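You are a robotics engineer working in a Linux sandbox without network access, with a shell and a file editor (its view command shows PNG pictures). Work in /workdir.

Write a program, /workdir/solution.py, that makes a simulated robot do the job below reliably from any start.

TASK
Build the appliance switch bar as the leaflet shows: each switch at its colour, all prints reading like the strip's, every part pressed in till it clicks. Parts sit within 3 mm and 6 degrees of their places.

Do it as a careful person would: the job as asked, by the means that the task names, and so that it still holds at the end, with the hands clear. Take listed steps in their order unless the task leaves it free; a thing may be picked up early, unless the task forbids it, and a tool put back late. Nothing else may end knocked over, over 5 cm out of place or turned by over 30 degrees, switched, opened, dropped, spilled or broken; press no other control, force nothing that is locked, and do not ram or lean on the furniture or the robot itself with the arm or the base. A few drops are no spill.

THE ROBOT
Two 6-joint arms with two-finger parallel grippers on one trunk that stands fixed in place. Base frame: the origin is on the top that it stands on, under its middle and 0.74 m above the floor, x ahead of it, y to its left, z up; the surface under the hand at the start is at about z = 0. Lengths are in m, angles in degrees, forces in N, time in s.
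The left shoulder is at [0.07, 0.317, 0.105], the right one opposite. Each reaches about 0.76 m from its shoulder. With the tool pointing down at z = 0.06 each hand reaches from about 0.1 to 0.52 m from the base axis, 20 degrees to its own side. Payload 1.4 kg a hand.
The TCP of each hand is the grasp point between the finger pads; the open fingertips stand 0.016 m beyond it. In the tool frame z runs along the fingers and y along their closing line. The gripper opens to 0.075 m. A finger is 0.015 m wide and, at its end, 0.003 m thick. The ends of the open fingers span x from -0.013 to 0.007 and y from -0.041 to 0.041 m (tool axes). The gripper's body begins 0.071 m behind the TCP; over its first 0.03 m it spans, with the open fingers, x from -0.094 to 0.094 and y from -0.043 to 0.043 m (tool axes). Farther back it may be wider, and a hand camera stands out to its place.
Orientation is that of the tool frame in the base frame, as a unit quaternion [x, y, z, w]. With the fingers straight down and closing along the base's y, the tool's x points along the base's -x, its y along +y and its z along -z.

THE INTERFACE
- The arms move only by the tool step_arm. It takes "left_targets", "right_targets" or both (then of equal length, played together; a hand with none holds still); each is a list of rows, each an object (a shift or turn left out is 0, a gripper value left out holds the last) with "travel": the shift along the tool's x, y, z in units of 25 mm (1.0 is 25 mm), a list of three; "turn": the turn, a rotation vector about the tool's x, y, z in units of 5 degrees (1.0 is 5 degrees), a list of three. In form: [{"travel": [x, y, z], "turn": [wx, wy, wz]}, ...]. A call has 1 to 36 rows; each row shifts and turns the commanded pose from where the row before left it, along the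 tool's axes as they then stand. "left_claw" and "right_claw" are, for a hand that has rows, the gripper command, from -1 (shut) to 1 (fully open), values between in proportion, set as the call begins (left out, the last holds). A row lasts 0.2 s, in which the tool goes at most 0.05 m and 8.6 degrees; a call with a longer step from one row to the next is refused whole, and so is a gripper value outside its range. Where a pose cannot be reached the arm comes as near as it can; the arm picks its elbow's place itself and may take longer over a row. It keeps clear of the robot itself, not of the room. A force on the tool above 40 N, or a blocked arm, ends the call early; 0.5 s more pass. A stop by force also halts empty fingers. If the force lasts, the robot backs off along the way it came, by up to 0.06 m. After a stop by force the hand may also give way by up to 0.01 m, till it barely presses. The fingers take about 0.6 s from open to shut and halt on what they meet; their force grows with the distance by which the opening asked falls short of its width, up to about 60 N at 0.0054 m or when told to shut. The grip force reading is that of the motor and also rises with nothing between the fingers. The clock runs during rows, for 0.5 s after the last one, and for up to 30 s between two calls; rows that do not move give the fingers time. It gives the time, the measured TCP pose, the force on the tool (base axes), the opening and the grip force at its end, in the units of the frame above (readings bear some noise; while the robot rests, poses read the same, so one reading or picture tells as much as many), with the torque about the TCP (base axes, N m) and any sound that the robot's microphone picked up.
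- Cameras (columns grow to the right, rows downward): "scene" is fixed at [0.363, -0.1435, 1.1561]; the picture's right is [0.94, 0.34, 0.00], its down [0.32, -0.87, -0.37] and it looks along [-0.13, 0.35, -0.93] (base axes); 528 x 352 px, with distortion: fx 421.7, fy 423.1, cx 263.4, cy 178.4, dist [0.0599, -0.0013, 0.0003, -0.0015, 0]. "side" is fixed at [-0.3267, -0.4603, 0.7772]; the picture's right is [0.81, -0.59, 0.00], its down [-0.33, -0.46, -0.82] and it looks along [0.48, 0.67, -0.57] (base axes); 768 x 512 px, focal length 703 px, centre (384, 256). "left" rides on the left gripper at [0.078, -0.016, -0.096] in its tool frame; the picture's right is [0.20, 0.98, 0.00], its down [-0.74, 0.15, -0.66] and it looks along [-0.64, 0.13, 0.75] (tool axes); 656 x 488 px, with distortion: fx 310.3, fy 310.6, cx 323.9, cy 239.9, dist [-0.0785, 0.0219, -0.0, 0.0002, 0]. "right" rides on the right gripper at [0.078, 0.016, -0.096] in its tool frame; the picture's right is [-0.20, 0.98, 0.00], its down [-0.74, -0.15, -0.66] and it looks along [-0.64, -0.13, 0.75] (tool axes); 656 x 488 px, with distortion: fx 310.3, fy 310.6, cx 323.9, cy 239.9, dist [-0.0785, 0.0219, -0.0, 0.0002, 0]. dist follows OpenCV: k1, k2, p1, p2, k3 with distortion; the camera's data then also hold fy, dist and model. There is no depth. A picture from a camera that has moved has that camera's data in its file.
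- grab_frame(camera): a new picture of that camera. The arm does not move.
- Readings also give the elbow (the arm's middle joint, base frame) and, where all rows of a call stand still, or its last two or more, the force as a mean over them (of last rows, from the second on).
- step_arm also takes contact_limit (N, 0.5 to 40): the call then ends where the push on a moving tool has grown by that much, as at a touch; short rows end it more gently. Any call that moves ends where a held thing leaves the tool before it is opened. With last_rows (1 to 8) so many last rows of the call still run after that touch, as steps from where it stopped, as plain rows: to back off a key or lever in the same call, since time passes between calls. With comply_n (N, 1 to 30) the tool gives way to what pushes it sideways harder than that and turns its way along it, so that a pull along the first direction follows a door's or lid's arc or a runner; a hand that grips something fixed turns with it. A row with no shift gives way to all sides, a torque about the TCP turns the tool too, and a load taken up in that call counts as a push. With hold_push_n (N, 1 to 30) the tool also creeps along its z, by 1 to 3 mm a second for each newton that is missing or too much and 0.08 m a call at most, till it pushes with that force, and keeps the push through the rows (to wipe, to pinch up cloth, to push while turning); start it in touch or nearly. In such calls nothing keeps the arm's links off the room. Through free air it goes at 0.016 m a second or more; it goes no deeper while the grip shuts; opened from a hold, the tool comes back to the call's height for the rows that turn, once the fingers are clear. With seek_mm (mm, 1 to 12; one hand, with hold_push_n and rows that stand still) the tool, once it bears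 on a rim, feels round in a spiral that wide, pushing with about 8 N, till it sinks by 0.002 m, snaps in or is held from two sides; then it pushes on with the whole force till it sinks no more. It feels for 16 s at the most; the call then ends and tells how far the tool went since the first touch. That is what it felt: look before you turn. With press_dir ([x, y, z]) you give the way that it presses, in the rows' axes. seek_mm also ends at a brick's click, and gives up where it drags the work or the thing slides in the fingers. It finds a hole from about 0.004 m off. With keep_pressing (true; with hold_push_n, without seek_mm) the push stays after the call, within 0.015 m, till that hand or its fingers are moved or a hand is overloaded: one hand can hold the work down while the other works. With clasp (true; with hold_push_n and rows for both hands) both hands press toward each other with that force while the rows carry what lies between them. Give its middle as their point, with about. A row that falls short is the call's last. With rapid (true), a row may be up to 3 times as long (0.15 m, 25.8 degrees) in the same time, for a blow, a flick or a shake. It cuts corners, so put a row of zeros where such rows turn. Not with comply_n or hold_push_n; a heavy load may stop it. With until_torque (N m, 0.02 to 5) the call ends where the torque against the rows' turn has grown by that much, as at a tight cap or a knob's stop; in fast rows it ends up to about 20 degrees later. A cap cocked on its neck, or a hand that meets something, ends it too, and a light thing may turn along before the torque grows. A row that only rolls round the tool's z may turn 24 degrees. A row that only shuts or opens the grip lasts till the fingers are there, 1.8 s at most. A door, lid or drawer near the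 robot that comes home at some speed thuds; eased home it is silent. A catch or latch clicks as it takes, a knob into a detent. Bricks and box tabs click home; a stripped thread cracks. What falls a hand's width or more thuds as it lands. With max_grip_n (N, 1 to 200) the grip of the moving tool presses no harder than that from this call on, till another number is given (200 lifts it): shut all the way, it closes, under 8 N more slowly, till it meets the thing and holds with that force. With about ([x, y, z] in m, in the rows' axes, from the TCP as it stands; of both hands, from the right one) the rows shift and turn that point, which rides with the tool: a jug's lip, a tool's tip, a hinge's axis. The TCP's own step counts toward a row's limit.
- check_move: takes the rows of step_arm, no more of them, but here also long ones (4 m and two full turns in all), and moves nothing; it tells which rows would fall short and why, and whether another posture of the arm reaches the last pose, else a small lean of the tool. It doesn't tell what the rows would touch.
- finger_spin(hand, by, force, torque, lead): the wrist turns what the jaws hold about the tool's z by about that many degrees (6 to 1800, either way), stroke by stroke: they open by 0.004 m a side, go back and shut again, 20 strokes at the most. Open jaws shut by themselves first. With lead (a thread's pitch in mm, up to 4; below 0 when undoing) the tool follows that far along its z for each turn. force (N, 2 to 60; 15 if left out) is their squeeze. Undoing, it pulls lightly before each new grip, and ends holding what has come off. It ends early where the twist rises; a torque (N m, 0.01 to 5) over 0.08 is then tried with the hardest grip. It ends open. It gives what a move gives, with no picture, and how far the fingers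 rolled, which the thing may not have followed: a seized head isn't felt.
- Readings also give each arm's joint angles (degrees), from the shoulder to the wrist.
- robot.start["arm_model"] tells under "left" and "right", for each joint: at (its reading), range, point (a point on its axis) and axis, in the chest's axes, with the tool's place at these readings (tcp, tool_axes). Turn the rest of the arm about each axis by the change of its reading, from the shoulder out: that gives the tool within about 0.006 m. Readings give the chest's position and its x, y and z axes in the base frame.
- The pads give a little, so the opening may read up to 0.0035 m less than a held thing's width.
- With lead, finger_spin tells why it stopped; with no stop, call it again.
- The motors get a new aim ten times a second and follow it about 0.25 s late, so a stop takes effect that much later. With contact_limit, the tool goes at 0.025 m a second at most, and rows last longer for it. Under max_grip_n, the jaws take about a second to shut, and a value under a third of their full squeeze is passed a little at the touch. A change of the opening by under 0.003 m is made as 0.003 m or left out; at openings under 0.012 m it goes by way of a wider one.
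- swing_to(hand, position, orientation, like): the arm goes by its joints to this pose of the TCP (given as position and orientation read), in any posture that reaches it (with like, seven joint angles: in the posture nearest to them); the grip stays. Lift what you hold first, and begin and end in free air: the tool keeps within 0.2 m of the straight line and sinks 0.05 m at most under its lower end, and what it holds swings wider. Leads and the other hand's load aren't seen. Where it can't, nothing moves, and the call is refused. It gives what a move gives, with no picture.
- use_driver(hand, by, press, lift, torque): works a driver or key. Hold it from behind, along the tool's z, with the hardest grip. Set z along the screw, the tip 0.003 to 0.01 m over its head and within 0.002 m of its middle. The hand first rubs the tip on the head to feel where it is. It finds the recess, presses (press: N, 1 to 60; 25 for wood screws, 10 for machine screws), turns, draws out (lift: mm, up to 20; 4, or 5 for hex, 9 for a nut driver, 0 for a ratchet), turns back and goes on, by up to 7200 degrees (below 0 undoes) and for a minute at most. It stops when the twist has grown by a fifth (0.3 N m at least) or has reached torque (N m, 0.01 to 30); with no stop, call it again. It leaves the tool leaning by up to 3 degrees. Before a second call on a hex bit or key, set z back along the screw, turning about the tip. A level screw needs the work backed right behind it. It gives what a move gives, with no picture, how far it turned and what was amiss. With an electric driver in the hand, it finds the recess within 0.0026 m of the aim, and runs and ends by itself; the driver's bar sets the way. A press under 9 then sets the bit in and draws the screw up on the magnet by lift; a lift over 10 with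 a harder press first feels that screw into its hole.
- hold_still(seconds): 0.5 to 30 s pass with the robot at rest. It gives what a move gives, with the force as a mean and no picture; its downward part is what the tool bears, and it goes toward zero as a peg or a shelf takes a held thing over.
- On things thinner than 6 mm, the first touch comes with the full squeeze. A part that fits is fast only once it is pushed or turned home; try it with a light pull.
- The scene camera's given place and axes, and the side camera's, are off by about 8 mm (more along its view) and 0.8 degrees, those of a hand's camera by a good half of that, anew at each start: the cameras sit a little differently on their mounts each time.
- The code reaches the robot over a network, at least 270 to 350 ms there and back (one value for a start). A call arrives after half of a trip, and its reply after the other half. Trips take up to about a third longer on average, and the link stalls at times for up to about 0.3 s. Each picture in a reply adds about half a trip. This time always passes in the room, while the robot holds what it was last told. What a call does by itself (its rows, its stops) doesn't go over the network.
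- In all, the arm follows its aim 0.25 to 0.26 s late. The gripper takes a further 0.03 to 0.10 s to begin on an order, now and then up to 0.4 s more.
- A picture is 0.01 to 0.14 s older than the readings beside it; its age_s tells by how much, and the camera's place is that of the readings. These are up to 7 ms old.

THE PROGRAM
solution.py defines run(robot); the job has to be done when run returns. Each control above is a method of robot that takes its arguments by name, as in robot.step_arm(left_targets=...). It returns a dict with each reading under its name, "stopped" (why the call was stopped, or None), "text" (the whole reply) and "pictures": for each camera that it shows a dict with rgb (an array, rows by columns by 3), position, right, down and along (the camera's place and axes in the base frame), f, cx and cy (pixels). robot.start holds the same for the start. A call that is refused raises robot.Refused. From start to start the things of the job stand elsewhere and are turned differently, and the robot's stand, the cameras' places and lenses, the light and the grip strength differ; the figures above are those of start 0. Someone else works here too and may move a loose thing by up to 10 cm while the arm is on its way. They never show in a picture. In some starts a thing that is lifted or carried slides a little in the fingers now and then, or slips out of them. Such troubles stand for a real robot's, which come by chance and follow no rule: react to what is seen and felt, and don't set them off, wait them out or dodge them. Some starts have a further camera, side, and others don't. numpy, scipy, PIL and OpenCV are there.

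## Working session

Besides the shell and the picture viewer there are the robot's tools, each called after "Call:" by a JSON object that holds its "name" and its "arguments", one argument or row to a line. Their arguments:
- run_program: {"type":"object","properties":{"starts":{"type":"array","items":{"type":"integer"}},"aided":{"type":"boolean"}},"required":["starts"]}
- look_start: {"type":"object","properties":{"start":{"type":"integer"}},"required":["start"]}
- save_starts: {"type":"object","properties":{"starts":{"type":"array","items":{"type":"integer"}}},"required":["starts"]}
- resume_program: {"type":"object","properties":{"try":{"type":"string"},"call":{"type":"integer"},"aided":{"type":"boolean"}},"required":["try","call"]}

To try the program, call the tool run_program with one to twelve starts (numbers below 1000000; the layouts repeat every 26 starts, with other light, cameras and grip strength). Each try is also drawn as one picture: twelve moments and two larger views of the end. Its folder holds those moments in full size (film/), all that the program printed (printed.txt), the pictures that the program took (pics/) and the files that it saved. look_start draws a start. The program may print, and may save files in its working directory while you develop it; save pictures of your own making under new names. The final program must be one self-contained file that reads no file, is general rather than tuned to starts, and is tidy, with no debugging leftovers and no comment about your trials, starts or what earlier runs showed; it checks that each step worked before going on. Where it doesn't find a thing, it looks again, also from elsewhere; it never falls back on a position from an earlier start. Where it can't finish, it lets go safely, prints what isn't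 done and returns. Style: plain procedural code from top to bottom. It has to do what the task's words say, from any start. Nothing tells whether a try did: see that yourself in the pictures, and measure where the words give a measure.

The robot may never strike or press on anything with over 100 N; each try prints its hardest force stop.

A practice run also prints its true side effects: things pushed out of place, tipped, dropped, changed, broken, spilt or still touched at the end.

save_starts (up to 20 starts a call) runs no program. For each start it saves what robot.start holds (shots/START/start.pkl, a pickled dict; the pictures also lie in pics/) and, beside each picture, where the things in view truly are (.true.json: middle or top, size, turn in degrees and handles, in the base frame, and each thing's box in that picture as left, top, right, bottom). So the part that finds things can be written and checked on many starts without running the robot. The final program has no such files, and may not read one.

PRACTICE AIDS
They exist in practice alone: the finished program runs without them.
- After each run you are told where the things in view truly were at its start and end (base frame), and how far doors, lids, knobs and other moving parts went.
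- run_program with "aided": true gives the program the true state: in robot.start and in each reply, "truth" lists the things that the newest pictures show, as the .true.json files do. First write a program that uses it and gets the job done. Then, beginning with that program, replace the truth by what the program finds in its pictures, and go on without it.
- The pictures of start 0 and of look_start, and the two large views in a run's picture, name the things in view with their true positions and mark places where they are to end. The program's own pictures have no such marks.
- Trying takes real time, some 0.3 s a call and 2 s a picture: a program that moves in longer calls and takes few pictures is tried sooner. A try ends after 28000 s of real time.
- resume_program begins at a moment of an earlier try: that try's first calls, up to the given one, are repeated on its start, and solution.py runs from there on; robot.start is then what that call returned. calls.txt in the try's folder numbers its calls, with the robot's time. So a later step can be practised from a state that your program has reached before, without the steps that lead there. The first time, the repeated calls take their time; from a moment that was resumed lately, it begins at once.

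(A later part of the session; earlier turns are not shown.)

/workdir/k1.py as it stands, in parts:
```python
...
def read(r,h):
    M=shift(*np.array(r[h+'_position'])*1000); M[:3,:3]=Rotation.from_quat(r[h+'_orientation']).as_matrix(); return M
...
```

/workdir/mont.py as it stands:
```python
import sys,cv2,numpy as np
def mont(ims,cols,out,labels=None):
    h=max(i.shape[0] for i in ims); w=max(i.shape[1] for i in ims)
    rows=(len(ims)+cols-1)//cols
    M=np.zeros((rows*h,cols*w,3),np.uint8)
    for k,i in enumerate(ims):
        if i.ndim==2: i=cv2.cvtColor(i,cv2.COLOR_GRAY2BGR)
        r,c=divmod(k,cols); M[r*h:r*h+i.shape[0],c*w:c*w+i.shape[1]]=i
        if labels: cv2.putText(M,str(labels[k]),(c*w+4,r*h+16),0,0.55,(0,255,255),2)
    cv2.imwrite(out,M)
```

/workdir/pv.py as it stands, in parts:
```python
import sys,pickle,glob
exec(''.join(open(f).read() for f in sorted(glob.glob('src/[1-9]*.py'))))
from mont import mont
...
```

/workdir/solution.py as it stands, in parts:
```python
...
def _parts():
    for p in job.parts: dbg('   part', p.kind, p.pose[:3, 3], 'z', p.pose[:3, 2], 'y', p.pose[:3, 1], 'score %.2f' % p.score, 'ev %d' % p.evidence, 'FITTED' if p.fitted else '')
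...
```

```bash
cd /workdir; cat src/6_handling.py src/7_job.py; cat dev.py
```

```text
# ---------------------------------------------------------------- picking up and setting down

def check_hold(hand, leeway=(0.4, 0.3, 0.4, 0.4, 0.5, 0.4)):
    """Looks how the part sits in the fingers, where it may have slid."""
    part, view = hand.held, look(hand)
    if hand.width < hand.grasp.width - 9:
        raise Trouble("the part has left the fingers")
    shape, screens, pads = SHAPES[part.kind], screens_for(view, part), view.tool @ shift(0, 0, 10)
    steady = align(view, shape, part.pose, pads, leeway, screens)
    slid = fit(view, shape, part.pose, pads, (3, 0.8, 3, 1.5, 6, 1.5), screens, 0.72)
    result = slid if slid.score > steady.score + 0.1 else steady
    dbg('  hold %.2f %.2f' % (steady.score, slid.score), 'n', result.count, 'w %.1f' % hand.width, untwist(inv(part.pose) @ result.pose))
    if result.score < (0.2 if part.kind == "grommet" else 0.45):
        raise Trouble("the part is not seen in the fingers")
    part.pose = result.pose
    if part.kind in MODULES:
        read_module(view, part, screens)
    hand.grip = inv(view.tool) @ part.pose
    hand.grip[1, 3] *= part.kind != "grommet"
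    return view


def look_again(hand, part):
    """A close look before touching a part. Gives the view, or None if what it shows calls for a new plan."""
    before, kind, view = part.pose, part.kind, look(hand)
    there = refit(view, part, 0.35)
    dbg('  refit', there, '%.2f' % part.score, part.kind, untwist(inv(before) @ part.pose))
    if there is False:
        forget(part)
    notice(view, part)
    if there is None:
        raise Trouble("the part is out of sight")
    change = untwist(inv(before) @ part.pose)
    return view if there and part.kind == kind and norm(change[:3]) < 7 and norm(change[3:]) < 12 else None


def pick_up(hand, part, grasp):
    call_on(hand)
    approach(hand, part.pose @ grasp.tool, grasp.opening)
    view = look_again(hand, part)
    if view is None:
        return
    tool = part.pose @ grasp.tool @ view.bias
    glide(hand, tool)
    dbg('  arrive', tool_at(hand, hand.q)[:3, 3] - tool[:3, 3], 'dq', hand.q - hand.aim, 'q', hand.q.round(), 'gap', clearance(hand, hand.q[None], faces(surroundings(hand, part)), hand.width), job.reading[hand.name + '_contact_force'])
    if settle(hand, tool, 1.2) > 3:
        raise Trouble("the fingers did not get round the part")
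    set_fingers(hand, 0, max_grip_n=40 if part.kind == "grommet" else 55)
    dbg('  grip', tool_at(hand, hand.q)[:3, 3] - tool[:3, 3], 'w %.1f' % hand.width, 'of', grasp.width, job.reading[hand.name + '_grasp_force'])
    hand.held, hand.grasp, hand.source, hand.misfits, part.misses = part, grasp, tool @ inv(view.bias), 0, 0
    hand.grip = inv(tool_at(hand, hand.q) @ inv(view.bias)) @ part.pose
    hand.grip = shift(0, -(hand.grip @ grasp.tool)[1, 3], 0) @ hand.grip
    glide(hand, raised(tool, 18))
    check_hold(hand, (1.2, 0.7, 1.2, 1, 1, 1))


def let_go(hand, width):
    """Opens the fingers and backs off."""
    hand.held.pose = tool_at(hand, hand.q) @ hand.grip
    hand.held = None
    set_fingers(hand, width)
    glide(hand, hover_over(tool_at(hand, hand.q)))


def set_down(hand, pose):
    part = hand.held
    approach(hand, pose @ inv(hand.grip))
    view = check_hold(hand)
    notice(view)
    if distance(faces(surroundings(hand)), carry(pose, SHAPES[part.kind].skin)).min() < -3:
        raise Trouble("the place is taken")
    pose = min((pose, pose @ turn("z", 180)), key=lambda each: norm(each - part.pose))
    tool = pose @ inv(hand.grip) @ view.bias
    glide(hand, tool)
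    dbg('  down', tool_at(hand, hand.q)[:3, 3] - tool[:3, 3], job.reading[hand.name + '_contact_force'])
    if settle(hand, tool, 3) > 7:
        raise Trouble("the part did not get to its place")
    let_go(hand, hand.grasp.opening)


def put_back(hand):
    lowest = carry(hand.source, load_points(hand))[:, 2].min()
    set_down(hand, raised(hand.source @ hand.grip, max(0, -lowest)))


def shove(part):
    """Slides a part that the fingers can't get round along the bench, and looks where it has got to."""
    hand, tool, move = choose_shove(part)
    dbg('SHOVE', part.kind, part.pose[:3, 3], hand.name, move)
    call_on(hand)
    approach(hand, tool, 0)
    before, view = part.pose, look_again(hand, part)
    if view is not None:
        tool = shift(*(part.pose - before)[:2, 3], 0) @ tool @ view.bias
        glide(hand, tool)
        if settle(hand, tool, 1.5) > 4:
            raise Trouble("the fingers did not get behind the part")
        part.pose, part.misses = shift(*move * 40 / norm(move)) @ part.pose, 0
        glide(hand, shift(*move) @ tool, 0.15)
        glide(hand, shift(*0.9 * move) @ hover_over(tool))
        set_fingers(hand, 75)
        look_again(hand, part)


# ---------------------------------------------------------------- fitting

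def count_fitted():
    return sum(part.fitted for part in job.parts)


def has_clicked():
    return job.clicks > count_fitted()


def line_up(hand, pose, tip):
    """Brings the held part to a pose, by pictures that show both it and the bar."""
    reach = 120 if hand.held.kind in FRAMES else 0 if hand.held.kind == "grommet" else 19
    for attempt in range(5):
        view = look(hand) if hand.held.kind == "grommet" else check_hold(hand)
        tool = pose @ inv(hand.grip) @ view.bias
        error = untwist(inv(pose @ shift(*tip)) @ hand.held.pose @ shift(*tip))
        dbg('  line', np.round(error, 1).tolist(), view.placed)
        if abs(error[5]) > 90 and reach:
            raise Trouble("the print runs the other way")
        if attempt == 4 or view.placed and max(norm(error[:2]), abs(error[2]) / 3, abs(np.radians(error[5])) * reach) < 0.7:
            return view
        if norm(error[:3]) > 3 or norm(error[3:5]) > 2:
            glide(hand, tool)
            settle(hand, tool, 0.7)
        else:
            nudge(hand, carry(hand.grip, tip), -pose[:3, :3] @ error[:3] * (1, 1, 0.5), error[5] * (reach > 0))


def push_till_click(hand, most):
    """Pushes down on what the hand touches, harder and harder till one more part has clicked, and eases off."""
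    anchor(hand)
    start = tool_at(hand, hand.aim)
    for depth in range(5, 55, 5):
        if has_clicked() or job.reading[hand.name + "_contact_force"][2] > most:
            break
        glide(hand, raised(start, -depth))
        dbg('   push', depth, 'f %.1f' % job.reading[hand.name + "_contact_force"][2], 'moved', tool_at(hand, hand.q)[:3, 3] - start[:3, 3])
    glide(hand, start, 0.15, lead=0)


def feel_for_opening(hand):
    down = -tool_at(hand, hand.q)[2, :3]
    step(hand, [np.eye(4)] * 3, hold_push_n=6, seek_mm=4, press_dir=down.tolist())
    hand.anchored = False


def lower(hand, seat, depth, feel):
    """Lowers the lined-up part into its seat. Where it stands on a rim it is not forced but lifted again."""
    start, read = tool_at(hand, hand.aim), tool_at(hand, hand.q)
    level = read[2, 3] - (hand.held.pose[2, 3] - seat[2, 3])
    for height in (depth - 10, -1) if depth > 15 else (-1,):
        glide(hand, raised(start, level + height - read[2, 3]), 0.15)
        blocked = level + height + (5.5 if hand.held.kind == "grommet" else 4)
        dbg('   enter', height, 'reached %.1f' % (tool_at(hand, hand.q)[2, 3] - level), (tool_at(hand, hand.q) - read)[:2, 3], job.reading[hand.name + '_contact_force'])
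        if feel and tool_at(hand, hand.q)[2, 3] > blocked:
            feel_for_opening(hand)
            dbg('   SEEK reached %.1f' % (tool_at(hand, hand.q)[2, 3] - level), (tool_at(hand, hand.q) - read)[:2, 3], job.reading[hand.name + '_contact_force'])
            start = raised(tool_at(hand, hand.q), start[2, 3] - tool_at(hand, hand.q)[2, 3])
        if tool_at(hand, hand.q)[2, 3] > blocked and not has_clicked():
            dbg('   BLOCKED')
            glide(hand, start)
            return False
    return True


def insert(hand, seat):
    """Puts the held part into its seat, pushes it and lets go."""
    part = hand.held
    depth = {"grommet": STEM + 2, "grid": 7, "plate": 13}.get(part.kind, BODY)
    approach(hand, seat @ inv(hand.grip))
    if part.kind == "grommet":
        check_hold(hand, (1, 0.5, 1, 1, 3, 1))
    hand.misfits += 1
    for attempt in range(3):
        aside = job.random.normal(0, 0.8 if part.kind == "grommet" else 0.3, 2) * (attempt > 0)
        line_up(hand, shift(*aside, depth + 3) @ seat, (0, 0, -depth * (part.kind not in FRAMES)))
        if lower(hand, seat, depth, part.kind in FRAMES or part.kind in MODULES and attempt == 2):
            push_till_click(hand, 19)
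            dbg('  FITTED', part.kind, job.clicks, 'of', count_fitted() + 1)
            return let_go(hand, hand.grasp.width + 5)
    raise Trouble("the part did not go in")


def is_in_seat(hand, part, seat):
    view = look(hand)
    result = fit(view, SHAPES[part.kind], seat, seat, (2, 2, 4, 3, 3, 3), screens_for(view, part))
    error = untwist(inv(seat) @ result.pose)
    dbg('  SEATED', part.kind, job.clicks, '%.2f' % result.score, error)
    return result.score > (0.3 if part.kind == "grommet" else 0.5) and norm(error[:2]) < 3 and error[2] < 5 and norm(error[3:5]) < 10


def press(part, seat, along):
    """Presses a part that is in its seat with the fingertips, on either side of any opening or rocker."""
    top, width = {"grommet": (CAP, 0), "grid": (GRID_THICK, 41), "plate": (PLATE_THICK, 46)}.get(part.kind, (FLANGE, 30.5))
    spin, tilt = lattice(np.arange(0, 360, 180 if width else 15), (0, -10, 10, -20, 20)).T
    for _, hand, tool in touches(seat @ shift(along, 0, top + 1.5), turn("z", spin) @ turn("y", tilt), width, part)[:1]:
        dbg('PRESS', part.kind, along)
        call_on(hand)
        approach(hand, tool, width)
        tool = tool @ look(hand).bias
        glide(hand, raised(tool, 4))
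        settle(hand, raised(tool, 4), 1)
        glide(hand, raised(tool, -1))
        push_till_click(hand, 25)
        rise(hand)


def rise(hand):
    """Gets a hand that is near the work clear of it."""
    tool = tool_at(hand, hand.q)
    if tool[2, 3] < 90:
        goals = [goal for goal in (hover_over(tool), raised(tool, 35)) if slack(joints_for(hand, goal)) > -3]
        if goals:
            glide(hand, goals[0])
        else:
            follow(hand, [hand.q - (0, 7, 0, 0, 0, 0)], 0.5)


# ---------------------------------------------------------------- the job

def next_part(seats):
    """The handiest loose part for one of the open seats, and that seat's index."""
    held = [hand.held for hand in job.hands.values() if hand.held is not None]
    pairs = [(norm(part.pose[:3, 3] - seat[:3, 3]) + 250 * part.failures - 500 * (part.pose[2, 2] > 0.9) + 800 * (part.kind != kind), k, part)
             for part in held or job.parts if not part.fitted for k, (kind, seat) in enumerate(seats)
             if part.kind == kind or part.kind == "module" and kind in MODULES]
    if pairs:
        return min(pairs, key=lambda pair: pair[0])[1:]
    return (0, held[0]) if held else None


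def find_part(seats):
    """Like next_part, but looks round, and doubts first the unsure colours and then all, till there is one."""
    for doubted in (LEGIBLE - 1, LEGIBLE, 0):
        if explore(lambda: next_part(seats) is not None):
            return next_part(seats)
        for part in job.parts:
            if part.kind in MODULES and not part.fitted and part.evidence <= doubted:
                part.kind, part.evidence = "module", LEGIBLE - 1
    return None


def recover(hand):
    """After trouble: rises clear and, if the part has left the fingers, looks for it."""
    for _ in range(3):
        try:
            set_fingers(hand, 0 if hand.held else hand.width)
            place = tool_at(hand, hand.q)[:3, 3]
            if hand.held is None or hand.width > hand.grasp.width - 9:
                return rise(hand)
            forget(hand.held)
            hand.held, count = None, len(job.parts)
            rise(hand)
            set_fingers(hand, 75)
            notice(look(hand))
            return explore(lambda: len(job.parts) > count, place)
        except Trouble as trouble:
            dbg('TROUBLE in recovery', trouble)
            continue


def take(part, plan):
    """Picks the part up or, where that keeps failing, moves it to where it is easier."""
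    hand, grasp = choose_grasp(part, plan)
    part.misses += 1
    if part.misses > (1 if hand is None else 4) and part.kind not in FRAMES and (hand is None or part.misses % 2):
        shove(part)
    elif hand is None:
        dbg('NOGRASP', part.kind, part.pose[:3, 3], part.failures)
        part.failures += 1
    else:
        dbg('PICK', part.kind, 'at', part.pose[:3, 3], hand.name, 'cost', grasp.cost, 'from', -grasp.tool[:3, 2], 'x', grasp.tool[:3, 0])
        pick_up(hand, part, grasp)


def bring(hand, plan, kind):
    """Brings the held part to its seat, or else to where it can be taken better."""
    part = hand.held
    place = choose_place(hand, plan, part.kind == kind and (kind not in MODULES or part.evidence == LEGIBLE) and hand.misfits < 2)
    if place is None:
        dbg('PUT BACK')
        part.failures += 1
        return put_back(hand)
    pose = plan.poses[place]
    dbg('PLACE', part.kind, pose[:3, 3], pose[2, :3], plan.is_seat[place], part.evidence)
    if not plan.is_seat[place]:
        return set_down(hand, pose)
    insert(hand, pose)
    if not has_clicked() and is_in_seat(hand, part, pose):
        for along in (0, 70, -70) if part.kind in FRAMES else (0, 0):
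            if not has_clicked():
                press(part, pose, along)
    if not has_clicked():
        raise Trouble("the part did not click")
    part.pose, part.fitted = pose, True
    job.clicks = count_fitted()


def fill(seats):
    """Fits a part to each of the seats, given as (kind, pose), and takes those off the list."""
    for _ in range(20 * len(seats)):
        part = None
        try:
            found = find_part(seats)
            if found is None:
                break
            index, part = found
            kind, seat = seats[index]
            plan = make_plan(part, seat)
            if all(hand.held is None for hand in job.hands.values()):
                take(part, plan)
            for hand in job.hands.values():
                if hand.held is part:
                    bring(hand, plan, kind)
        except Trouble as trouble:
            dbg('TROUBLE', trouble)
            if part is not None:
                part.failures += 1
            for hand in job.hands.values():
                if hand.held is not None or np.abs(hand.q - hand.aside).max() > 5:
                    recover(hand)
        if part is not None and part.fitted:
            del seats[index]
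        if not seats:
            return
    raise Trouble("no %s could be fitted" % seats[0][0])


def switch_slots():
    """The slot of each colour, as the strip shows."""
    hand = job.hands["left"]
    for x in (-60, 60, 0, -90, 90, None):
        votes = np.array([[seen.count(colour) for seen in job.strip] for colour in COLOURS])
        slots = votes.argmax(1)
        if len(set(slots)) == len(COLOURS) and (votes.max(1) > 2 * (votes.sum(1) - votes.max(1)) + 1).all():
            return slots
        if x is not None and reach_any(hand, job.random.permutation(viewpoints(hand, (x, -42, 18), (170, 210))[:30])):
            look(hand)
    raise Trouble("the strip could not be read")


def leave():
    """Sets down whatever is still held and takes the hands clear."""
    for hand in job.hands.values():
        for _ in range(4):
            try:
                if hand.held is not None:
                    put_back(hand)
                if np.abs(hand.q - hand.aside).max() > 5:
                    rise(hand)
                    travel(hand, hand.aside, 75)
            except Trouble:
                recover(hand)


def run(robot):
    to_do = ["grommets", "grid frame", "switches", "fuses", "face plate"]
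    try:
        get_ready(robot)
        explore(lambda: len(job.parts) >= 12)
        slots, top = switch_slots(), BOX_TOP + 8.8
        dbg(slots, [''.join(v[0] for v in votes) for votes in job.strip]); _parts()
        for seats in ([("grommet", shift(x, 0, FLOOR)) for x in (-60, 60)],
                      [("grid", shift(0, 0, BOX_TOP + 0.6))],
                      [(colour, shift(SLOTS[slot], 0, top)) for colour, slot in zip(COLOURS, slots)],
                      [("fuse", shift(x, 0, top)) for x in np.delete(SLOTS, slots)],
                      [("plate", shift(0, 0, top))]):
            fill(seats)
            del to_do[0]
    except Trouble as trouble:
        print("Not done, as %s: %s." % (trouble, ", ".join(to_do)))
    leave()


# ==== development hooks (not part of the final program)
import pickle as _pk, time as _tm, traceback as _tb, copy as _cp, atexit as _ax
np.set_printoptions(suppress=True, linewidth=200, precision=1)
_SEEN = set(); _LOG = []; _TXT = open('dev.txt', 'w'); _N = [0]
def dbg(*a):
    print('[%d %.0fs v%d]' % (_N[0], job.reading['time'] if job.reading else 0, len(_LOG) - 1), *a, file=_TXT, flush=True)
class _Spy:
    def __init__(s, r): s._r = r; s.start = r.start; s.Refused = r.Refused
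    def __getattr__(s, k):
        def f(**kw):
            _N[0] += 1; r = getattr(s._r, k)(**kw)
            if k in ('grab_frame', 'check_move') and (k not in _SEEN or r.get('heard')): _SEEN.add(k); dbg('  KEYS', k, r.get('heard'), list(r))
            if k == 'grab_frame': s.pic = r['pictures'][kw['camera']]
            elif k == 'check_move': pass
            else:
                known = ('time', 'left_', 'right_', 'chest', 'left joints', 'right joints')
                extra = [l for l in r['text'].split('\n') if l and not l.startswith(known)]
                if extra or r['stopped']: dbg('  REPLY', k, r['stopped'], '|', extra, [x for x in r if not x.startswith(known) and x not in ('text', 'stopped', 'pictures')])
            return r
        return f
_look = look
def look(hand):
    v = _look(hand); p = dict(job.robot.pic); p['rgb'] = cv2.imencode('.png', p['rgb'])[1]
    _LOG.append(dict(pic=p, tool=v.tool, camera=v.camera, placed=v.placed, doubt=v.doubt, screens=v.screens, hand=_cp.copy(hand), hands={k: _cp.copy(h) for k, h in job.hands.items()},
                     parts=[_cp.copy(x) for x in job.parts], held=[x is hand.held for x in job.parts], call=_N[0], bias=v.bias, clicks=job.clicks, strip=_cp.deepcopy(job.strip)))
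    dbg('look', hand.name, 'at', v.tool[:3, 3], 'q', hand.q.round(), 'placed' if v.placed else 'doubt %s' % v.doubt, 'bias', untwist(v.bias))
    return v
def _parts():
    for p in job.parts: dbg('   part', p.kind, p.pose[:3, 3], 'z', p.pose[:3, 2], 'y', p.pose[:3, 1], 'score %.2f' % p.score, 'ev %d' % p.evidence, 'FITTED' if p.fitted else '')
_run = run
def run(robot):
    t = _tm.time()
    try: _run(_Spy(robot))
    except Exception:
        dbg(_tb.format_exc()); print(_tb.format_exc()[-500:])
    finally:
        _parts(); dbg('real time %.0f cpu %.0f' % (_tm.time() - t, _tm.process_time())); _pk.dump(_LOG, open('views.pkl', 'wb'))
```

```bash
cd /workdir; cat ed.py fn.sh sm.py rs.py; python sm.py 029; ls runs/029_start29; grep -n -B6 -A6 "can't see" runs/029_start29/dev.txt | cut -c1-220 | head -50
```

```text
def sub(f,a,b,n=1):
    f={'G':'src/1_geometry.py','A':'src/2_arm.py','V':'src/3_vision.py','S':'src/4_search.py','P':'src/5_planning.py','H':'src/6_handling.py','J':'src/7_job.py'}.get(f,f)
    s=open(f).read(); assert s.count(a)>=1,(f,a); open(f,'w').write(s.replace(a,b,n))
def cut(f,a,b,new):
    f={'G':'src/1_geometry.py','A':'src/2_arm.py','V':'src/3_vision.py','S':'src/4_search.py','P':'src/5_planning.py','H':'src/6_handling.py','J':'src/7_job.py'}.get(f,f)
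    s=open(f).read(); i=s.index(a); j=s.index(b,i+1) if b else len(s); open(f,'w').write(s[:i]+new+s[j:])
f () 
{ 
    awk -v a=$2 -v b=$3 '{ if (match($0,/ v[0-9]+\]/)) { v=substr($0,RSTART+2,RLENGTH-3)+0; if (v>=a && v<=b) print } }' runs/$1/dev.txt | grep -vE "${4:-look|   part}" | cut -c1-${5:-120}
}
# sm.py RUN : one line of events a start
import sys,glob,re,collections
for d in sorted(sum((glob.glob(f'runs/{a}*') for a in sys.argv[1:]),[])):
    out=[];last=None;n=0
    for l in open(d+'/dev.txt'):
        m=re.match(r'\[(\d+) (\d+)s v(-?\d+)\] *(.*)',l)
        if not m:
            if 'Error' in l: out.append(l.strip())
            continue
        t=m[4];e=None
        if t.startswith('TROUBLE'): e='!'+('slip' if 'left the tool' in t else t[8:].replace('the part ','').replace('the ','')[:22])
        elif t.startswith('FITTED'): e=t.split()[1][:3].upper()+('' if t.split()[2]==t.split()[4] else '?')
        elif t.startswith('NOGRASP'): e='nograsp'
        elif t.startswith('PUT BACK'): e='putback'
        elif t.startswith('PRESS'): e='press'
        elif t.startswith('SHOVE'): e='shove'
        elif t.startswith('BLOCKED'): e='b'
        elif t.startswith('SEEK'): e='seek'
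        elif t.startswith('refit False'): e='lost'
        elif t.startswith('PICK'): e='.'
        elif 'pop' in t and 'heard' in t: e='POP'
        elif t.startswith('real'): e=' '+t
        if e=='.': out.append('.'); last=None
        elif e and e==last: n+=1; out[-1]=re.sub(r'(x\d+)?(@\d+ )$',r'x%d\2'%n,out[-1])
        elif e: out.append(e+('@'+m[3] if e[0] in '!nlpPs' and e!='PLA' else '')+' '); last=e; n=1
    s=''.join(out); print(d[5:],s if len(s)<900 else s[:600]+' ... '+s[-250:])
# rs.py RUN view extra.py : solution.py that takes up the state stored with that view
import sys,pickle,glob,base64,zlib,subprocess
run,k,extra=sys.argv[1],int(sys.argv[2]),sys.argv[3]
e=pickle.load(open(glob.glob(f'runs/{run}/views.pkl')[0],'rb'))[k]
blob=base64.b64encode(zlib.compress(pickle.dumps({x:e.get(x) for x in ('hands','parts','held','clicks','strip')}|{'name':e['hand'].name}))).decode()
open('_rs.py','w').write(f'''
def take_up(robot):
    import base64, zlib
    e = _pk.loads(zlib.decompress(base64.b64decode("{blob}")))
    job.robot, job.hands, job.parts = robot, e['hands'], e['parts']
    job.clicks = e['clicks'] if e['clicks'] is not None else sum(bool(p.fitted) for p in job.parts)
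    job.strip = e['strip'] or job.strip
    for x in job.parts:
        if not hasattr(x,'evidence'): x.evidence=1000 if x.print_seen else 0
    for p, h in zip(job.parts, e['held']):
        if h: job.hands[e['name']].held = p
    for h in job.hands.values():
        h.anchored = False
        if not hasattr(h,'aside'): h.aside = np.r_[75*(h.side>0),FOLDED[1:]]
    take_reading(robot.hold_still(seconds=0.5))
    return job.hands[e['name']]
'''+open(extra).read())
subprocess.run(['./mk.sh','_rs.py']); print('resume at call',e['call'])
029_start27 .lost@15 .GRO .GRO .GRI ..b GRE ........b seekx2@68 RED? press@69 .....BLU ....b YEL? press@100 ...FUS ...FUS? press@124 ..FUS ..FUS .PLA  real time 728 cpu 74 
029_start29 .GRO .GRO .GRI ...GRE .!right arm can't see ba@41 ..BLU ...RED ....lost@67 .!fingers did not get ro@68 ....YEL ...FUS ..FUS ..b FUS ..FUS .PLA  real time 627 cpu 71 
029_start30 .GRO .GRO .GRI ...BLU ...YEL ..b seek@65 RED ........GRE .FUS ..b seek@101 FUS ...FUS ....FUS .PLA  real time 631 cpu 63 
029_start32 .lost@14 .GRO .GRO .GRI ....RED ..BLU ...YEL .....GRE ...FUS ...b FUS ..FUS ...FUS? press@125 .seek@131 b seek@134 PLA?@134 press@135  real time 672 cpu 68 
029_start34 .b GRO .!fingers did not get ro@23 ..GRO .GRI ...RED ....YEL? press@62 ....!slip@72 ..BLU ..GRE? press@90 .FUS? press@98 ...!slip@107 .FUS ..FUS? press@124 ..FUS? press@134 .PLA  real time 686 cpu 65 
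029_start36 .GRO .GRO .GRI ...GRE ....b seek@57 b !did not go in@57 .BLU ..b seek@75 b !did not go in@75 .RED ....YEL ..!slip@96 ..FUS ..FUS ...FUS ...FUS? press@133 .PLA  real time 686 cpu 76 
029_start37 .GRO .b GRO .GRI ..!fingers did not get ro@38 ...RED .!fingers did not get ro@51 .!fingers did not get ro@52 ....GRE shove@64 lost@66 ...BLU ...!slip@83 ..YEL .!no clear way for arm@91 ..FUS ..b FUS ...FUS .!no clear way for arm@121 .!no clear way for arm@121 .!no clear way for arm@121 shove@121 !no clear way for arm@121 .!no clear way for arm@121 shove@121 !no clear way for arm@121 .!no clear way for arm@121 shove@121 !no clear way for arm@121 .!no clear way for arm@121 shove@121 !no clear way for arm@121 .!no clear way for arm@121 shove@121 !no clear way for arm@121 shove@121 !no clear way for arm@121 shove@121 !no clear way for arm@121 shove@121 !no clear way for arm@121 shove@121 lost@123 ..FUS .PLA  real time 831 cpu 215 
029_start38 .GRO .GRO .GRI ...GRE ...RED ..YEL ...b seek@75 b !did not go in@75 b seek@79 b !did not go in@79 .BLU ...FUS ..FUS ..FUS ....FUS? press@123 .PLA  real time 632 cpu 63 
029_start39 .GRO .b GRO .GRI ..BLU ...GRE ...RED ...YEL .....b seek@93 FUS ...FUS nograspx2@102 ..b FUS ....FUS .PLA  real time 607 cpu 56 
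029_start41 .GRO ..lost@23 .GRO .GRI ...BLU ..YEL .!fingers did not get ro@51 ..lost@55 ...RED .....GRE ..!slip@81 ..b seek@102 b !did not go in@102 FUS ...FUS ..FUS .....FUS .PLA  real time 730 cpu 85 
029_start42 .GRO .!arm fell short@24 .!no clear way for arm@24 .!no clear way for arm@24 .!no clear way for arm@24 shove@24 .GRO .GRI ...GRE .....YEL ...BLU nograsp@69 .....RED ..FUS ..FUS ..FUS ....FUS .PLA  real time 648 cpu 75 
029_start50 .GRO .GRO .GRI nograsp@36 ...GRE shove@48 !no clear way for arm@48 shove@48 ...BLU ...b RED .lost@76 ...YEL ...FUS ..FUS nograsp@105 ..b FUS ....FUS .PLA  real time 679 cpu 89 
calls.txt
dev.txt
film
film.png
pics
printed.txt
solution.py
views.pkl
136-[184 334s v41]    push 5 f 6.4 moved [-1.8  1.2  3.3]
137-[185 336s v41]    push 10 f 10.7 moved [-1.6  1.5  3.3]
138-[186 336s v41]   REPLY step_arm None | ['heard: snap'] ['heard']
139-[186 338s v41]    push 15 f 13.8 moved [-1.7  1.2  2. ]
140-[187 341s v41]   FITTED green 4 of 4
141-[189 346s v41] PICK red at [184.9   5.4  12.5] right cost 0 from [ 0.7 -0.   0.7] x [-0.7  0.   0.7]
142:[191 350s v41] TROUBLE the right arm can't see the bar
143-[191 350s v41] PICK blue at [-248.5 -231.5   12.3] left cost 0 from [ 0.7 -0.   0.7] x [-0.7  0.   0.7]
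144-[195 356s v42] look left at [-222.2 -217.5   71. ] q [ 76. -33. 146.  30. -28. -34.] doubt [1.  1.  1.  0.4 0.4 0.4] bias [-0. -0.  0.  0.  0. -0.]
145-[195 356s v42]   refit True 0.72 blue [-1.  -0.   0.9  1.3 -0.1 -0.1]
146-[196 360s v42]   arrive [-0.   0.1  1.6] dq [ 0.1  0.2 -0.8  1.1  0.3  0.1] q [ 79. -25. 153.  15. -27. -32.] gap [9.9] [0.2, 1.4, -1.2]
147-[200 366s v42]   grip [ 0.8 -1.2 -1.9] w 36.9 of 38 56.8
148-[202 368s v43] look left at [-236.1 -223.5   43.5] q [ 78. -27. 150.  20. -27. -32.] doubt [1.1 1.  1.  0.4 0.4 0.4] bias [ 0. -0.  0. -0.  0.  0.]
```

```bash
cd /workdir; grep REFUSED runs/029_start*/dev.txt runs/028_start*/dev.txt | cut -c10-150; cat t45.py | head -60; cat t46.py | head -40
```

```text
start37/dev.txt:[425 859s v91]   REFUSED [ 89.  10. 128.  78.  16. -23.] goal [ 90.   9. 125.  81.  15. -23.]
start37/dev.txt:[576 1164s v121]   REFUSED [ 86.   2. 134.  70.  14. -27.] goal [ 87.  -1. 129.  78.  13. -26.]
start37/dev.txt:[578 1165s v121]   REFUSED [ 70. -27. 140.  69.   0. -47.] goal [ 70. -28. 137.  73.   0. -47.]
start37/dev.txt:[580 1172s v121]   REFUSED [ 78. -18. 138.  70.   6. -38.] goal [ 78. -19. 135.  74.   6. -38.]
start37/dev.txt:[583 1194s v121]   REFUSED [ 92. -18. 140.  78.   5. -58.] goal [ 92. -18. 138.  80.   5. -58.]
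start37/dev.txt:[586 1206s v121]   REFUSED [ 83.  -9. 135.  72.  10. -32.] goal [ 83. -10. 132.  76.  10. -32.]
start37/dev.txt:[589 1218s v121]   REFUSED [ 66. -18. 146.  67.  -5. -55.] goal [ 66. -21. 137.  79.  -5. -55.]
start37/dev.txt:[592 1230s v121]   REFUSED [ 59. -35. 142.  69.  -8. -57.] goal [ 58. -35. 139.  72.  -8. -58.]
start37/dev.txt:[595 1242s v121]   REFUSED [ 85. -14. 139.  78.   3. -58.] goal [ 85. -15. 137.  80.   3. -58.]
start37/dev.txt:[598 1254s v121]   REFUSED [ 43. -39. 140.  75. -17. -71.] goal [ 44. -39. 140.  75. -17. -72.]
start37/dev.txt:[601 1265s v121]   REFUSED [ 84.  -6. 136.  78.   3. -56.] goal [ 84.  -6. 134.  82.   2. -56.]
start37/dev.txt:[604 1277s v121]   REFUSED [ 26. -37. 140.  79. -26. -84.] goal [ 27. -39. 141.  79. -27. -89.]
start37/dev.txt:[607 1289s v121]   REFUSED [ 62. -26. 145.  71.  -8. -61.] goal [ 61. -28. 139.  78.  -8. -62.]
start37/dev.txt:[609 1290s v121]   REFUSED [ 47. -23. 144.  75.  11.  87.] goal [ 49. -24. 138.  83.  11.  88.]
start37/dev.txt:[611 1301s v121]   REFUSED [ 98.   0. 134.  81.   9. -45.] goal [ 98.   0. 134.  81.   9. -45.]
start37/dev.txt:[613 1312s v121]   REFUSED [ 30. -23. 148.  71.   4.  80.] goal [ 31. -25. 138.  82.   4.  80.]
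start42/dev.txt:[99 194s v24]   REFUSED [-43. -35. 143.  71.   7.  60.] goal [-43. -36. 141.  74.   7.  61.]
start42/dev.txt:[102 201s v24]   REFUSED [-30. -38. 141.  75.  15.  72.] goal [-30. -39. 141.  75.  15.  73.]
start42/dev.txt:[104 204s v24]   REFUSED [-30. -34. 145.  66.  -6. -46.] goal [-30. -35. 140.  71.  -6. -46.]
start50/dev.txt:[208 396s v48]   REFUSED [ 57.  -3. 144.  70.  -4. -73.] goal [ 56.  -6. 136.  82.  -4. -73.]
start31/dev.txt:[497 889s v115]   REFUSED [-63. -50. 158.  43. -32. -45.] goal [-69. -52. 151.  55. -35. -51.]
start40/dev.txt:[58 95s v16]   REFUSED [ -9. -55. 102.  71.   5. -21.] goal [ 75. -15. 100.  80.   0.   0.]
start40/dev.txt:[342 629s v83]   REFUSED [ 40. -16. 145.  64.  -2. -25.] goal [ 40. -18. 135.  76.  -2. -25.]
start49/dev.txt:[165 288s v39]   REFUSED [ -0. -23. 139.  71.   6. -32.] goal [  0. -23. 137.  74.   6. -32.]
exec(open("t6.py").read().split("if __name__=='__main__'")[0])
B=pickle.load(open('selfb.pkl','rb')); setup(24); h=job.hands['left']; h.errors=0*ERROR_SIZES
Q=np.array([(q[k]+q[k-1])/2 for w,q,k in B if 0<k<len(q)]); W=np.array([w for w,q,k in B if 0<k<len(q)])
R=[]
for f in glob.glob('runs/02[089]*/dev.txt'):
    for l in open(f):
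        m=re.search(r'REFUSED \[(.*?)\]',l)
        if m: R.append([float(x) for x in m[1].split()])
R=np.array(R); pickle.dump(R,open('refused.pkl','wb'))
def own(q,w):
    upper,fore,wrist,tool=chain(q); balls=gripper_balls(h,w); hp=carry(tool,balls[:,:3]); oa=carry(inv(upper),hp)
    tf=np.maximum(norm(hp[...,:2],axis=2)-46,hp[...,2]+20); oa[...,2]-=np.clip(oa[...,2],0,264)
    g=(np.minimum(tf,np.maximum(norm(oa[...,::2],axis=2)-35,np.abs(oa[...,1])-42))-np.minimum(balls[:,3],14)); return g.min(1),balls[g.argmin(1)]
g,b=own(R,50)
for r,x,y in sorted(zip(R.tolist(),g,b),key=lambda t:t[0][5])[::2]: print(np.array(r)[1:],x.round(),y.round())
im=np.full((600,1200,3),255,np.uint8)
for w in (20,54,75):
    g2,b2=own(Q[W==w],w)
    for q,x,y in zip(Q[W==w],g2,b2): cv2.circle(im,(int(600+q[5]*5),int(400-x*8)),3,(255,0,0) if y[0]>40 else (0,160,0) if y[3]>10 else (0,0,0),-1)
for q,x in zip(R,g): cv2.circle(im,(int(600+q[5]*5),int(400-x*8)),4,(0,0,255),1)
for y in range(-20,50,10): cv2.line(im,(0,400-8*y),(1200,400-8*y),(200,200,200)); cv2.putText(im,str(y),(0,400-8*y),0,.5,0)
cv2.imwrite('v/a.png',im); print(len(Q))
exec(open("t6.py").read().split("if __name__=='__main__'")[0])
B=pickle.load(open('selfb.pkl','rb')); setup(24); h=job.hands['left']; h.errors=0*ERROR_SIZES
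Q=np.array([(q[k]+q[k-1])/2 for w,q,k in B if 0<k<len(q)]); W=np.array([w for w,q,k in B if 0<k<len(q)])
R=pickle.load(open('refused.pkl','rb')); R=R[R[:,2]>120]
im=np.full((900,1800,3),255,np.uint8)
def scat(i,x,y,c,name,ring=False):
    x0,y0=600*i+100,700; col=cv2.applyColorMap((np.clip(c,0,1)*255).astype(np.uint8),cv2.COLORMAP_JET)[:,0]
    for a,b,k in zip(x,y,col): cv2.circle(im,(int(x0+a*3),int(y0-b*3)),5 if ring else 3,k.tolist(),1 if ring else -1)
    for g in range(-50,250,50): cv2.line(im,(x0-90,y0-3*g),(x0+480,y0-3*g),(220,220,220)); cv2.line(im,(x0+3*g,0),(x0+3*g,900),(220,220,220)) if 0<=g<=150 else 0
    cv2.putText(im,name,(x0,20),0,.6,0)
for QQ,ring in ((Q,False),(R,True)):
    m=(QQ[:,5]>-35)&(QQ[:,5]<40); up,fo,wr,T=chain(QQ[m])
    cam=carry(T,[(82,-16,-102)]); P=carry(inv(up),cam)[:,0]; scat(0,P[:,0],P[:,2],np.abs(P[:,1])/80,'cam in upper',ring)
    P=cam[:,0]; scat(1,P[:,0],P[:,2],np.abs(P[:,1])/80,'cam in foot',ring)
    P=T[:,:3,3]; scat(2,P[:,0],P[:,2],(QQ[m,5]+35)/75,'tcp in foot',ring)
cv2.imwrite('v/a.png',im)
```

```bash
cd /workdir; for f in runs/02*/dev.txt; do grep -v "look\|   part" $f | grep -B3 -A1 "TROUBLE.*left the" | cut -c1-130 | sed "s|^|${f:5:12} |"; done | grep -v REPLY | head -90
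```

```text
020_start0/d [315 546s v62]   hold 0.49 0.79 n 126 w 37.0 [-0.9  0.4 -4.3  0.   6.6  0.1]
020_start0/d [315 546s v62] PLACE blue [-260.  -100.    22.2] [0. 0. 1.] False True
020_start0/d [317 552s v62] TROUBLE the arm was stopped: stopped in row 19 (left hand): the held thing left the tool; the commanded pose is now
020_start0/d [322 557s v63] PICK blue at [-272.  -142.7   11.7] left cost 0 from [ 0.7 -0.   0.7] x [ 0.7  0.  -0.7]
020_start18/ [285 484s v51] PLACE red [260.    0.   22.2] [0. 0. 1.] False False
020_start18/ [288 490s v52]   hold 0.74 0.74 n 163 w 36.8 [-0.1  0.   0.  -0.1  0.2  0.1]
020_start18/ [289 493s v52] TROUBLE the arm was stopped: stopped in row 4 (left hand): the held thing left the tool; the commanded pose is now 
020_start18/ [297 503s v54] PICK red at [279.2 -70.7  11.7] right cost 1 from [ 0.7 -0.   0.7] x [-0.7  0.   0.7]
029_start34/ [348 673s v72]   hold 0.70 0.84 n 162 w 37.0 [ 0.9  0.4 -2.1  0.2 -4.7  0.1]
029_start34/ [348 673s v72] PLACE green [-320.   -40.    22.2] [0. 0. 1.] False 1000
029_start34/ [350 679s v72] TROUBLE the arm was stopped: stopped in row 19 (left hand): the held thing left the tool; the commanded pose is now
029_start34/ [361 697s v75] PICK blue at [-390.8    3.    11.5] left cost 0 from [ 0.7 -0.   0.7] x [-0.7  0.   0.7]
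029_start34/ --
029_start34/ [540 1051s v107]   hold 0.81 0.85 n 160 w 37.0 [ 1.2  0.2  0.6 -0.3  0.9  0. ]
029_start34/ [540 1051s v107] PLACE fuse [-65.    0.   56.7] [0. 0. 1.] True 1000
029_start34/ [542 1055s v107] TROUBLE the arm was stopped: stopped in row 11 (left hand): the held thing left the tool; the commanded pose is n
029_start34/ [545 1057s v108] PICK fuse at [-180.7   13.7   21.1] left cost 0 from [-0. -0.  1.] x [-1.  0. -0.]
029_start36/ [451 893s v96]   hold 0.67 0.70 n 123 w 37.0 [ 0.5  0.2 -0.  -0.2  0.5 -0.2]
029_start36/ [451 893s v96] PLACE fuse [-260.  -120.    22.2] [0. 0. 1.] False 1000
029_start36/ [453 899s v96] TROUBLE the arm was stopped: stopped in row 19 (left hand): the held thing left the tool; the commanded pose is now
029_start36/ [458 906s v97] PICK fuse at [392.1 139.9  11.4] left cost 1 from [ 0.7 -0.   0.7] x [-0.7  0.   0.7]
029_start37/ [380 770s v83]   hold 0.77 0.75 n 124 w 36.9 [ 0.2  0.2 -0.6 -0.2  0.9  0.2]
029_start37/ [380 770s v83] PLACE yellow [-360.  -240.    22.2] [0. 0. 1.] False 1000
029_start37/ [382 773s v83] TROUBLE the arm was stopped: stopped in row 6 (left hand): the held thing left the tool; the commanded pose is now 
029_start37/ [385 775s v84] PICK yellow at [-394.8 -312.4   11.1] left cost 0 from [ 0.7 -0.   0.7] x [-0.7  0.   0.7]
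029_start41/ [401 814s v81]   hold 0.63 0.68 n 126 w 37.1 [-0.3  0.3 -0.1  0.3  0.2 -0.2]
029_start41/ [401 814s v81] PLACE fuse [260.  -80.   22.2] [0. 0. 1.] False 1000
029_start41/ [403 819s v81] TROUBLE the arm was stopped: stopped in row 19 (right hand): the held thing left the tool; the commanded pose is no
029_start41/ [408 825s v82] PICK fuse at [-270.1 -126.2   11.9] left cost 1 from [ 0.7 -0.   0.7] x [ 0.7  0.  -0.7]
```

View /workdir/runs/029_start37/film.png

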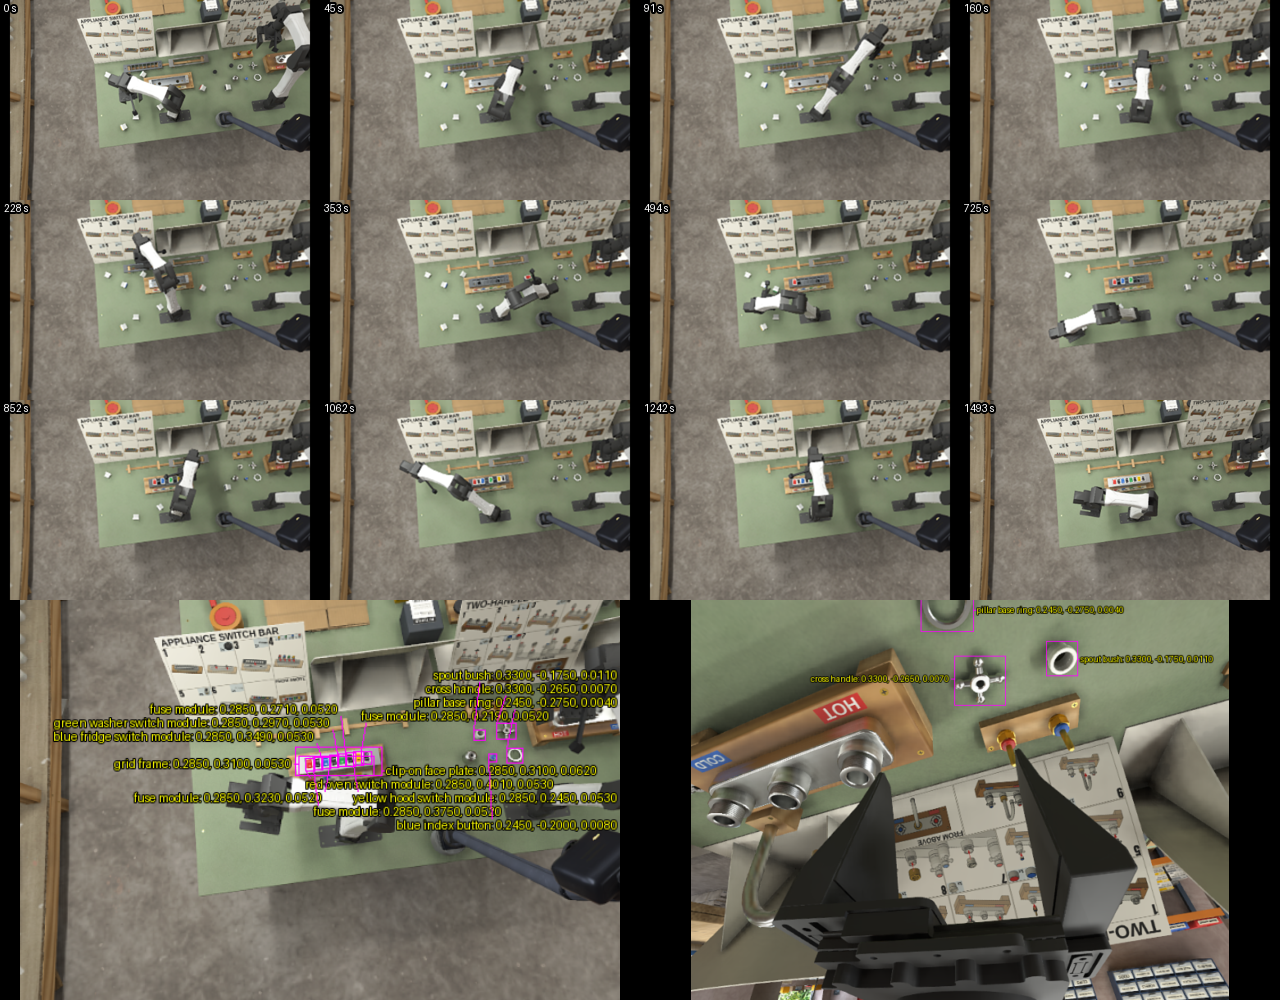

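```bash
cd /workdir; cat runs/029_start37/printed.txt | head -30; grep -n "look" runs/029_start37/dev.txt | sed -n 82,88p | cut -c1-200; grep -B2 -A6 "left the tool" runs/029_start37/dev.txt | cut -c1-330
```

```text
290:[370 754s v81] look left at [-356.1 -273.8   66.7] q [110.  26.  88.  75.  42. 103.] placed bias [ 0.   0.   0.1  0.   0.2 -0.1]
293:[373 757s v82] look left at [-354.  -271.1   64.7] q [109.  26.  90.  74.  42. 103.] placed bias [-0.2 -0.1  0.   0.1  0.1 -0.1]
297:[380 770s v83] look left at [-358.2 -253.    41.7] q [107.  26.  95.  66.  43.  99.] placed bias [-0.1 -0.   0.2  0.   0.1  0. ]
302:[385 775s v84] look left at [-371.1 -293.5   99.7] q [102.  16.  91.  62.  18.  81.] doubt [1.  1.  1.  0.4 0.4 0.3] bias [ 0. -0.  0. -0.  0. -0.]
304:[390 785s v85] look left at [-367.5 -299.6   66.5] q [ 96.   1. 125.  14. -14. -14.] doubt [1.  1.  1.  0.3 0.4 0.3] bias [-0. -0.  0.  0.  0.  0.]
308:[395 794s v86] look left at [-380.2 -308.3   40.9] q [ 97.   6. 126.   7. -14. -13.] doubt [1.  1.  1.  0.3 0.4 0.3] bias [-0.  0.  0. -0.  0.  0.]
311:[398 802s v87] look left at [-354.1 -232.8   78.8] q [ 68.  27.  97.  67. -41.  75.] doubt [1.  1.  1.  0.4 0.4 0.3] bias [-0. -0.  0. -0. -0. -0.]
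[380 770s v83]   hold 0.77 0.75 n 124 w 36.9 [ 0.2  0.2 -0.6 -0.2  0.9  0.2]
[380 770s v83] PLACE yellow [-360.  -240.    22.2] [0. 0. 1.] False 1000
[382 770s v83]   REPLY step_arm stopped in row 6 (left hand): the held thing left the tool; the commanded pose is now the measured one | ['stopped in row 6 (left hand): the held thing left the tool; the commanded pose is now the measured one'] ['stopped in row 6 (left hand)']
[382 773s v83] TROUBLE the arm was stopped: stopped in row 6 (left hand): the held thing left the tool; the commanded pose is now the measured one
[385 775s v84] look left at [-371.1 -293.5   99.7] q [102.  16.  91.  62.  18.  81.] doubt [1.  1.  1.  0.4 0.4 0.3] bias [ 0. -0.  0. -0.  0. -0.]
[385 775s v84] PICK yellow at [-394.8 -312.4   11.1] left cost 0 from [ 0.7 -0.   0.7] x [-0.7  0.   0.7]
[390 785s v85] look left at [-367.5 -299.6   66.5] q [ 96.   1. 125.  14. -14. -14.] doubt [1.  1.  1.  0.3 0.4 0.3] bias [-0. -0.  0.  0.  0.  0.]
[390 785s v85]   refit True 0.68 yellow [ 0.4  2.   0.3  0.1 -0.7 -0.5]
[391 789s v85]   arrive [ 0.8  1.  -1. ] dq [-0.1  0.1 -0.1  0.5  0.  -0.2] q [ 97.   8. 127.   3. -14. -13.] gap [5.9] [-0.2, 0.9, 0.3]
[393 792s v85]   grip [ 0.1 -1.2  0.2] w 36.9 of 38 57.1
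```

```bash
cd /workdir; cat > fin.py <<'E'
# fin.py [out]: the sources without the debugging calls
import ast,glob,sys,re
s=''.join(open(f).read() for f in sorted(glob.glob('src/[1-9]*.py')))
L=s.split('\n'); drop=set()
for n in ast.walk(ast.parse(s)):
    if isinstance(n,ast.Expr) and isinstance(n.value,ast.Call) and getattr(n.value.func,'id','') in('dbg','_parts'):
        drop|=set(range(n.lineno-1,n.end_lineno))
s='\n'.join(l for k,l in enumerate(L) if k not in drop)
t=ast.parse(s)
for n in ast.walk(t):
    if isinstance(n,ast.ExceptHandler) and n.name and not any(isinstance(m,ast.Name) and m.id==n.name for m in ast.walk(n)):
        L=s.split('\n'); L[n.lineno-1]=L[n.lineno-1].replace(' as '+n.name,''); s='\n'.join(L)
assert 'dbg' not in s and '_parts(' not in s
open(sys.argv[1] if sys.argv[1:] else 'solution.py','w').write(s); compile(s,'s','exec')
print(s.count('\n'),'lines; longest',max(map(len,s.split('\n'))), 'over 130:', sum(len(l)>130 for l in s.split('\n')))
E
python fin.py _final.py; cat pv.py; python pv.py 029_start37 75 79 94 100
```

```text
1692 lines; longest 163 over 130: 11
import sys,pickle,glob
exec(''.join(open(f).read() for f in sorted(glob.glob('src/[1-9]*.py'))))
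from mont import mont
np.set_printoptions(suppress=True,linewidth=200,precision=2)
def load(run):
    return pickle.load(open(glob.glob(f'runs/{run}*/views.pkl')[0],'rb'))
def restore(L,k,parts_from=None):
    e=L[k]; p=dict(e['pic']); p['rgb']=cv2.imdecode(p['rgb'],1)
    v=make_view(p,e['camera']); v.tool=e['tool']; v.placed=e['placed']; v.doubt=e['doubt']; v.screens=e['screens']; v.bias=e['bias']
    [setattr(h,'aside',np.r_[75*(h.side>0),FOLDED[1:]]) for h in e['hands'].values()]
    [setattr(h,'usable',True) for h in e['hands'].values()]
    job.hands=e['hands']; v.hand=job.hands[e['hand'].name]
    job.parts=L[k if parts_from is None else parts_from]['parts']
    for x in job.parts:
        if not hasattr(x,'evidence'): x.evidence=1000 if x.print_seen else 0
    for x,h in zip(job.parts,e['held']):
        if h and parts_from is None: v.hand.held=x
    return v
def draw(v,items,z=1,box=None,dots=True):
    im=np.clip(v.rgb[:,:,::-1],0,255).astype(np.uint8)
    x0,y0,x1,y1=box or (0,0,*v.size)
    im=cv2.resize(im[y0:y1,x0:x1],None,fx=z,fy=z,interpolation=cv2.INTER_CUBIC)
    for shape,pose in items:
        pts,_=visible_edges(v,shape,pose)
        for x,y in project(v,pts,pose):
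            cv2.circle(im,(int(round((x-x0+.5)*z-.5)),int(round((y-y0+.5)*z-.5))),0 if z<3 else 1,(255,0,255),-1)
    return im
def around(v,pt,r):
    x,y=project(v,[pt])[0].astype(int); x=int(np.clip(x,r,v.size[0]-r)); y=int(np.clip(y,r,v.size[1]-r)); return (x-r,y-r,x+r,y+r)
if __name__=='__main__':
    L=load(sys.argv[1]); ims=[]; ks=[int(a) for a in sys.argv[2:]]
    for k in ks:
        v=restore(L,k); items=[(SHAPES[p.kind],v.tool@v.hand.grip if p is v.hand.held else p.pose) for p in job.parts]
        ims.append(draw(v,items+[(BAR,np.eye(4))] if len(ks)<3 else [],1 if len(ks)>1 else 2))
    mont(ims,min(len(ks),2 if len(ks)<5 else 3),'v/a.png',ks)
```

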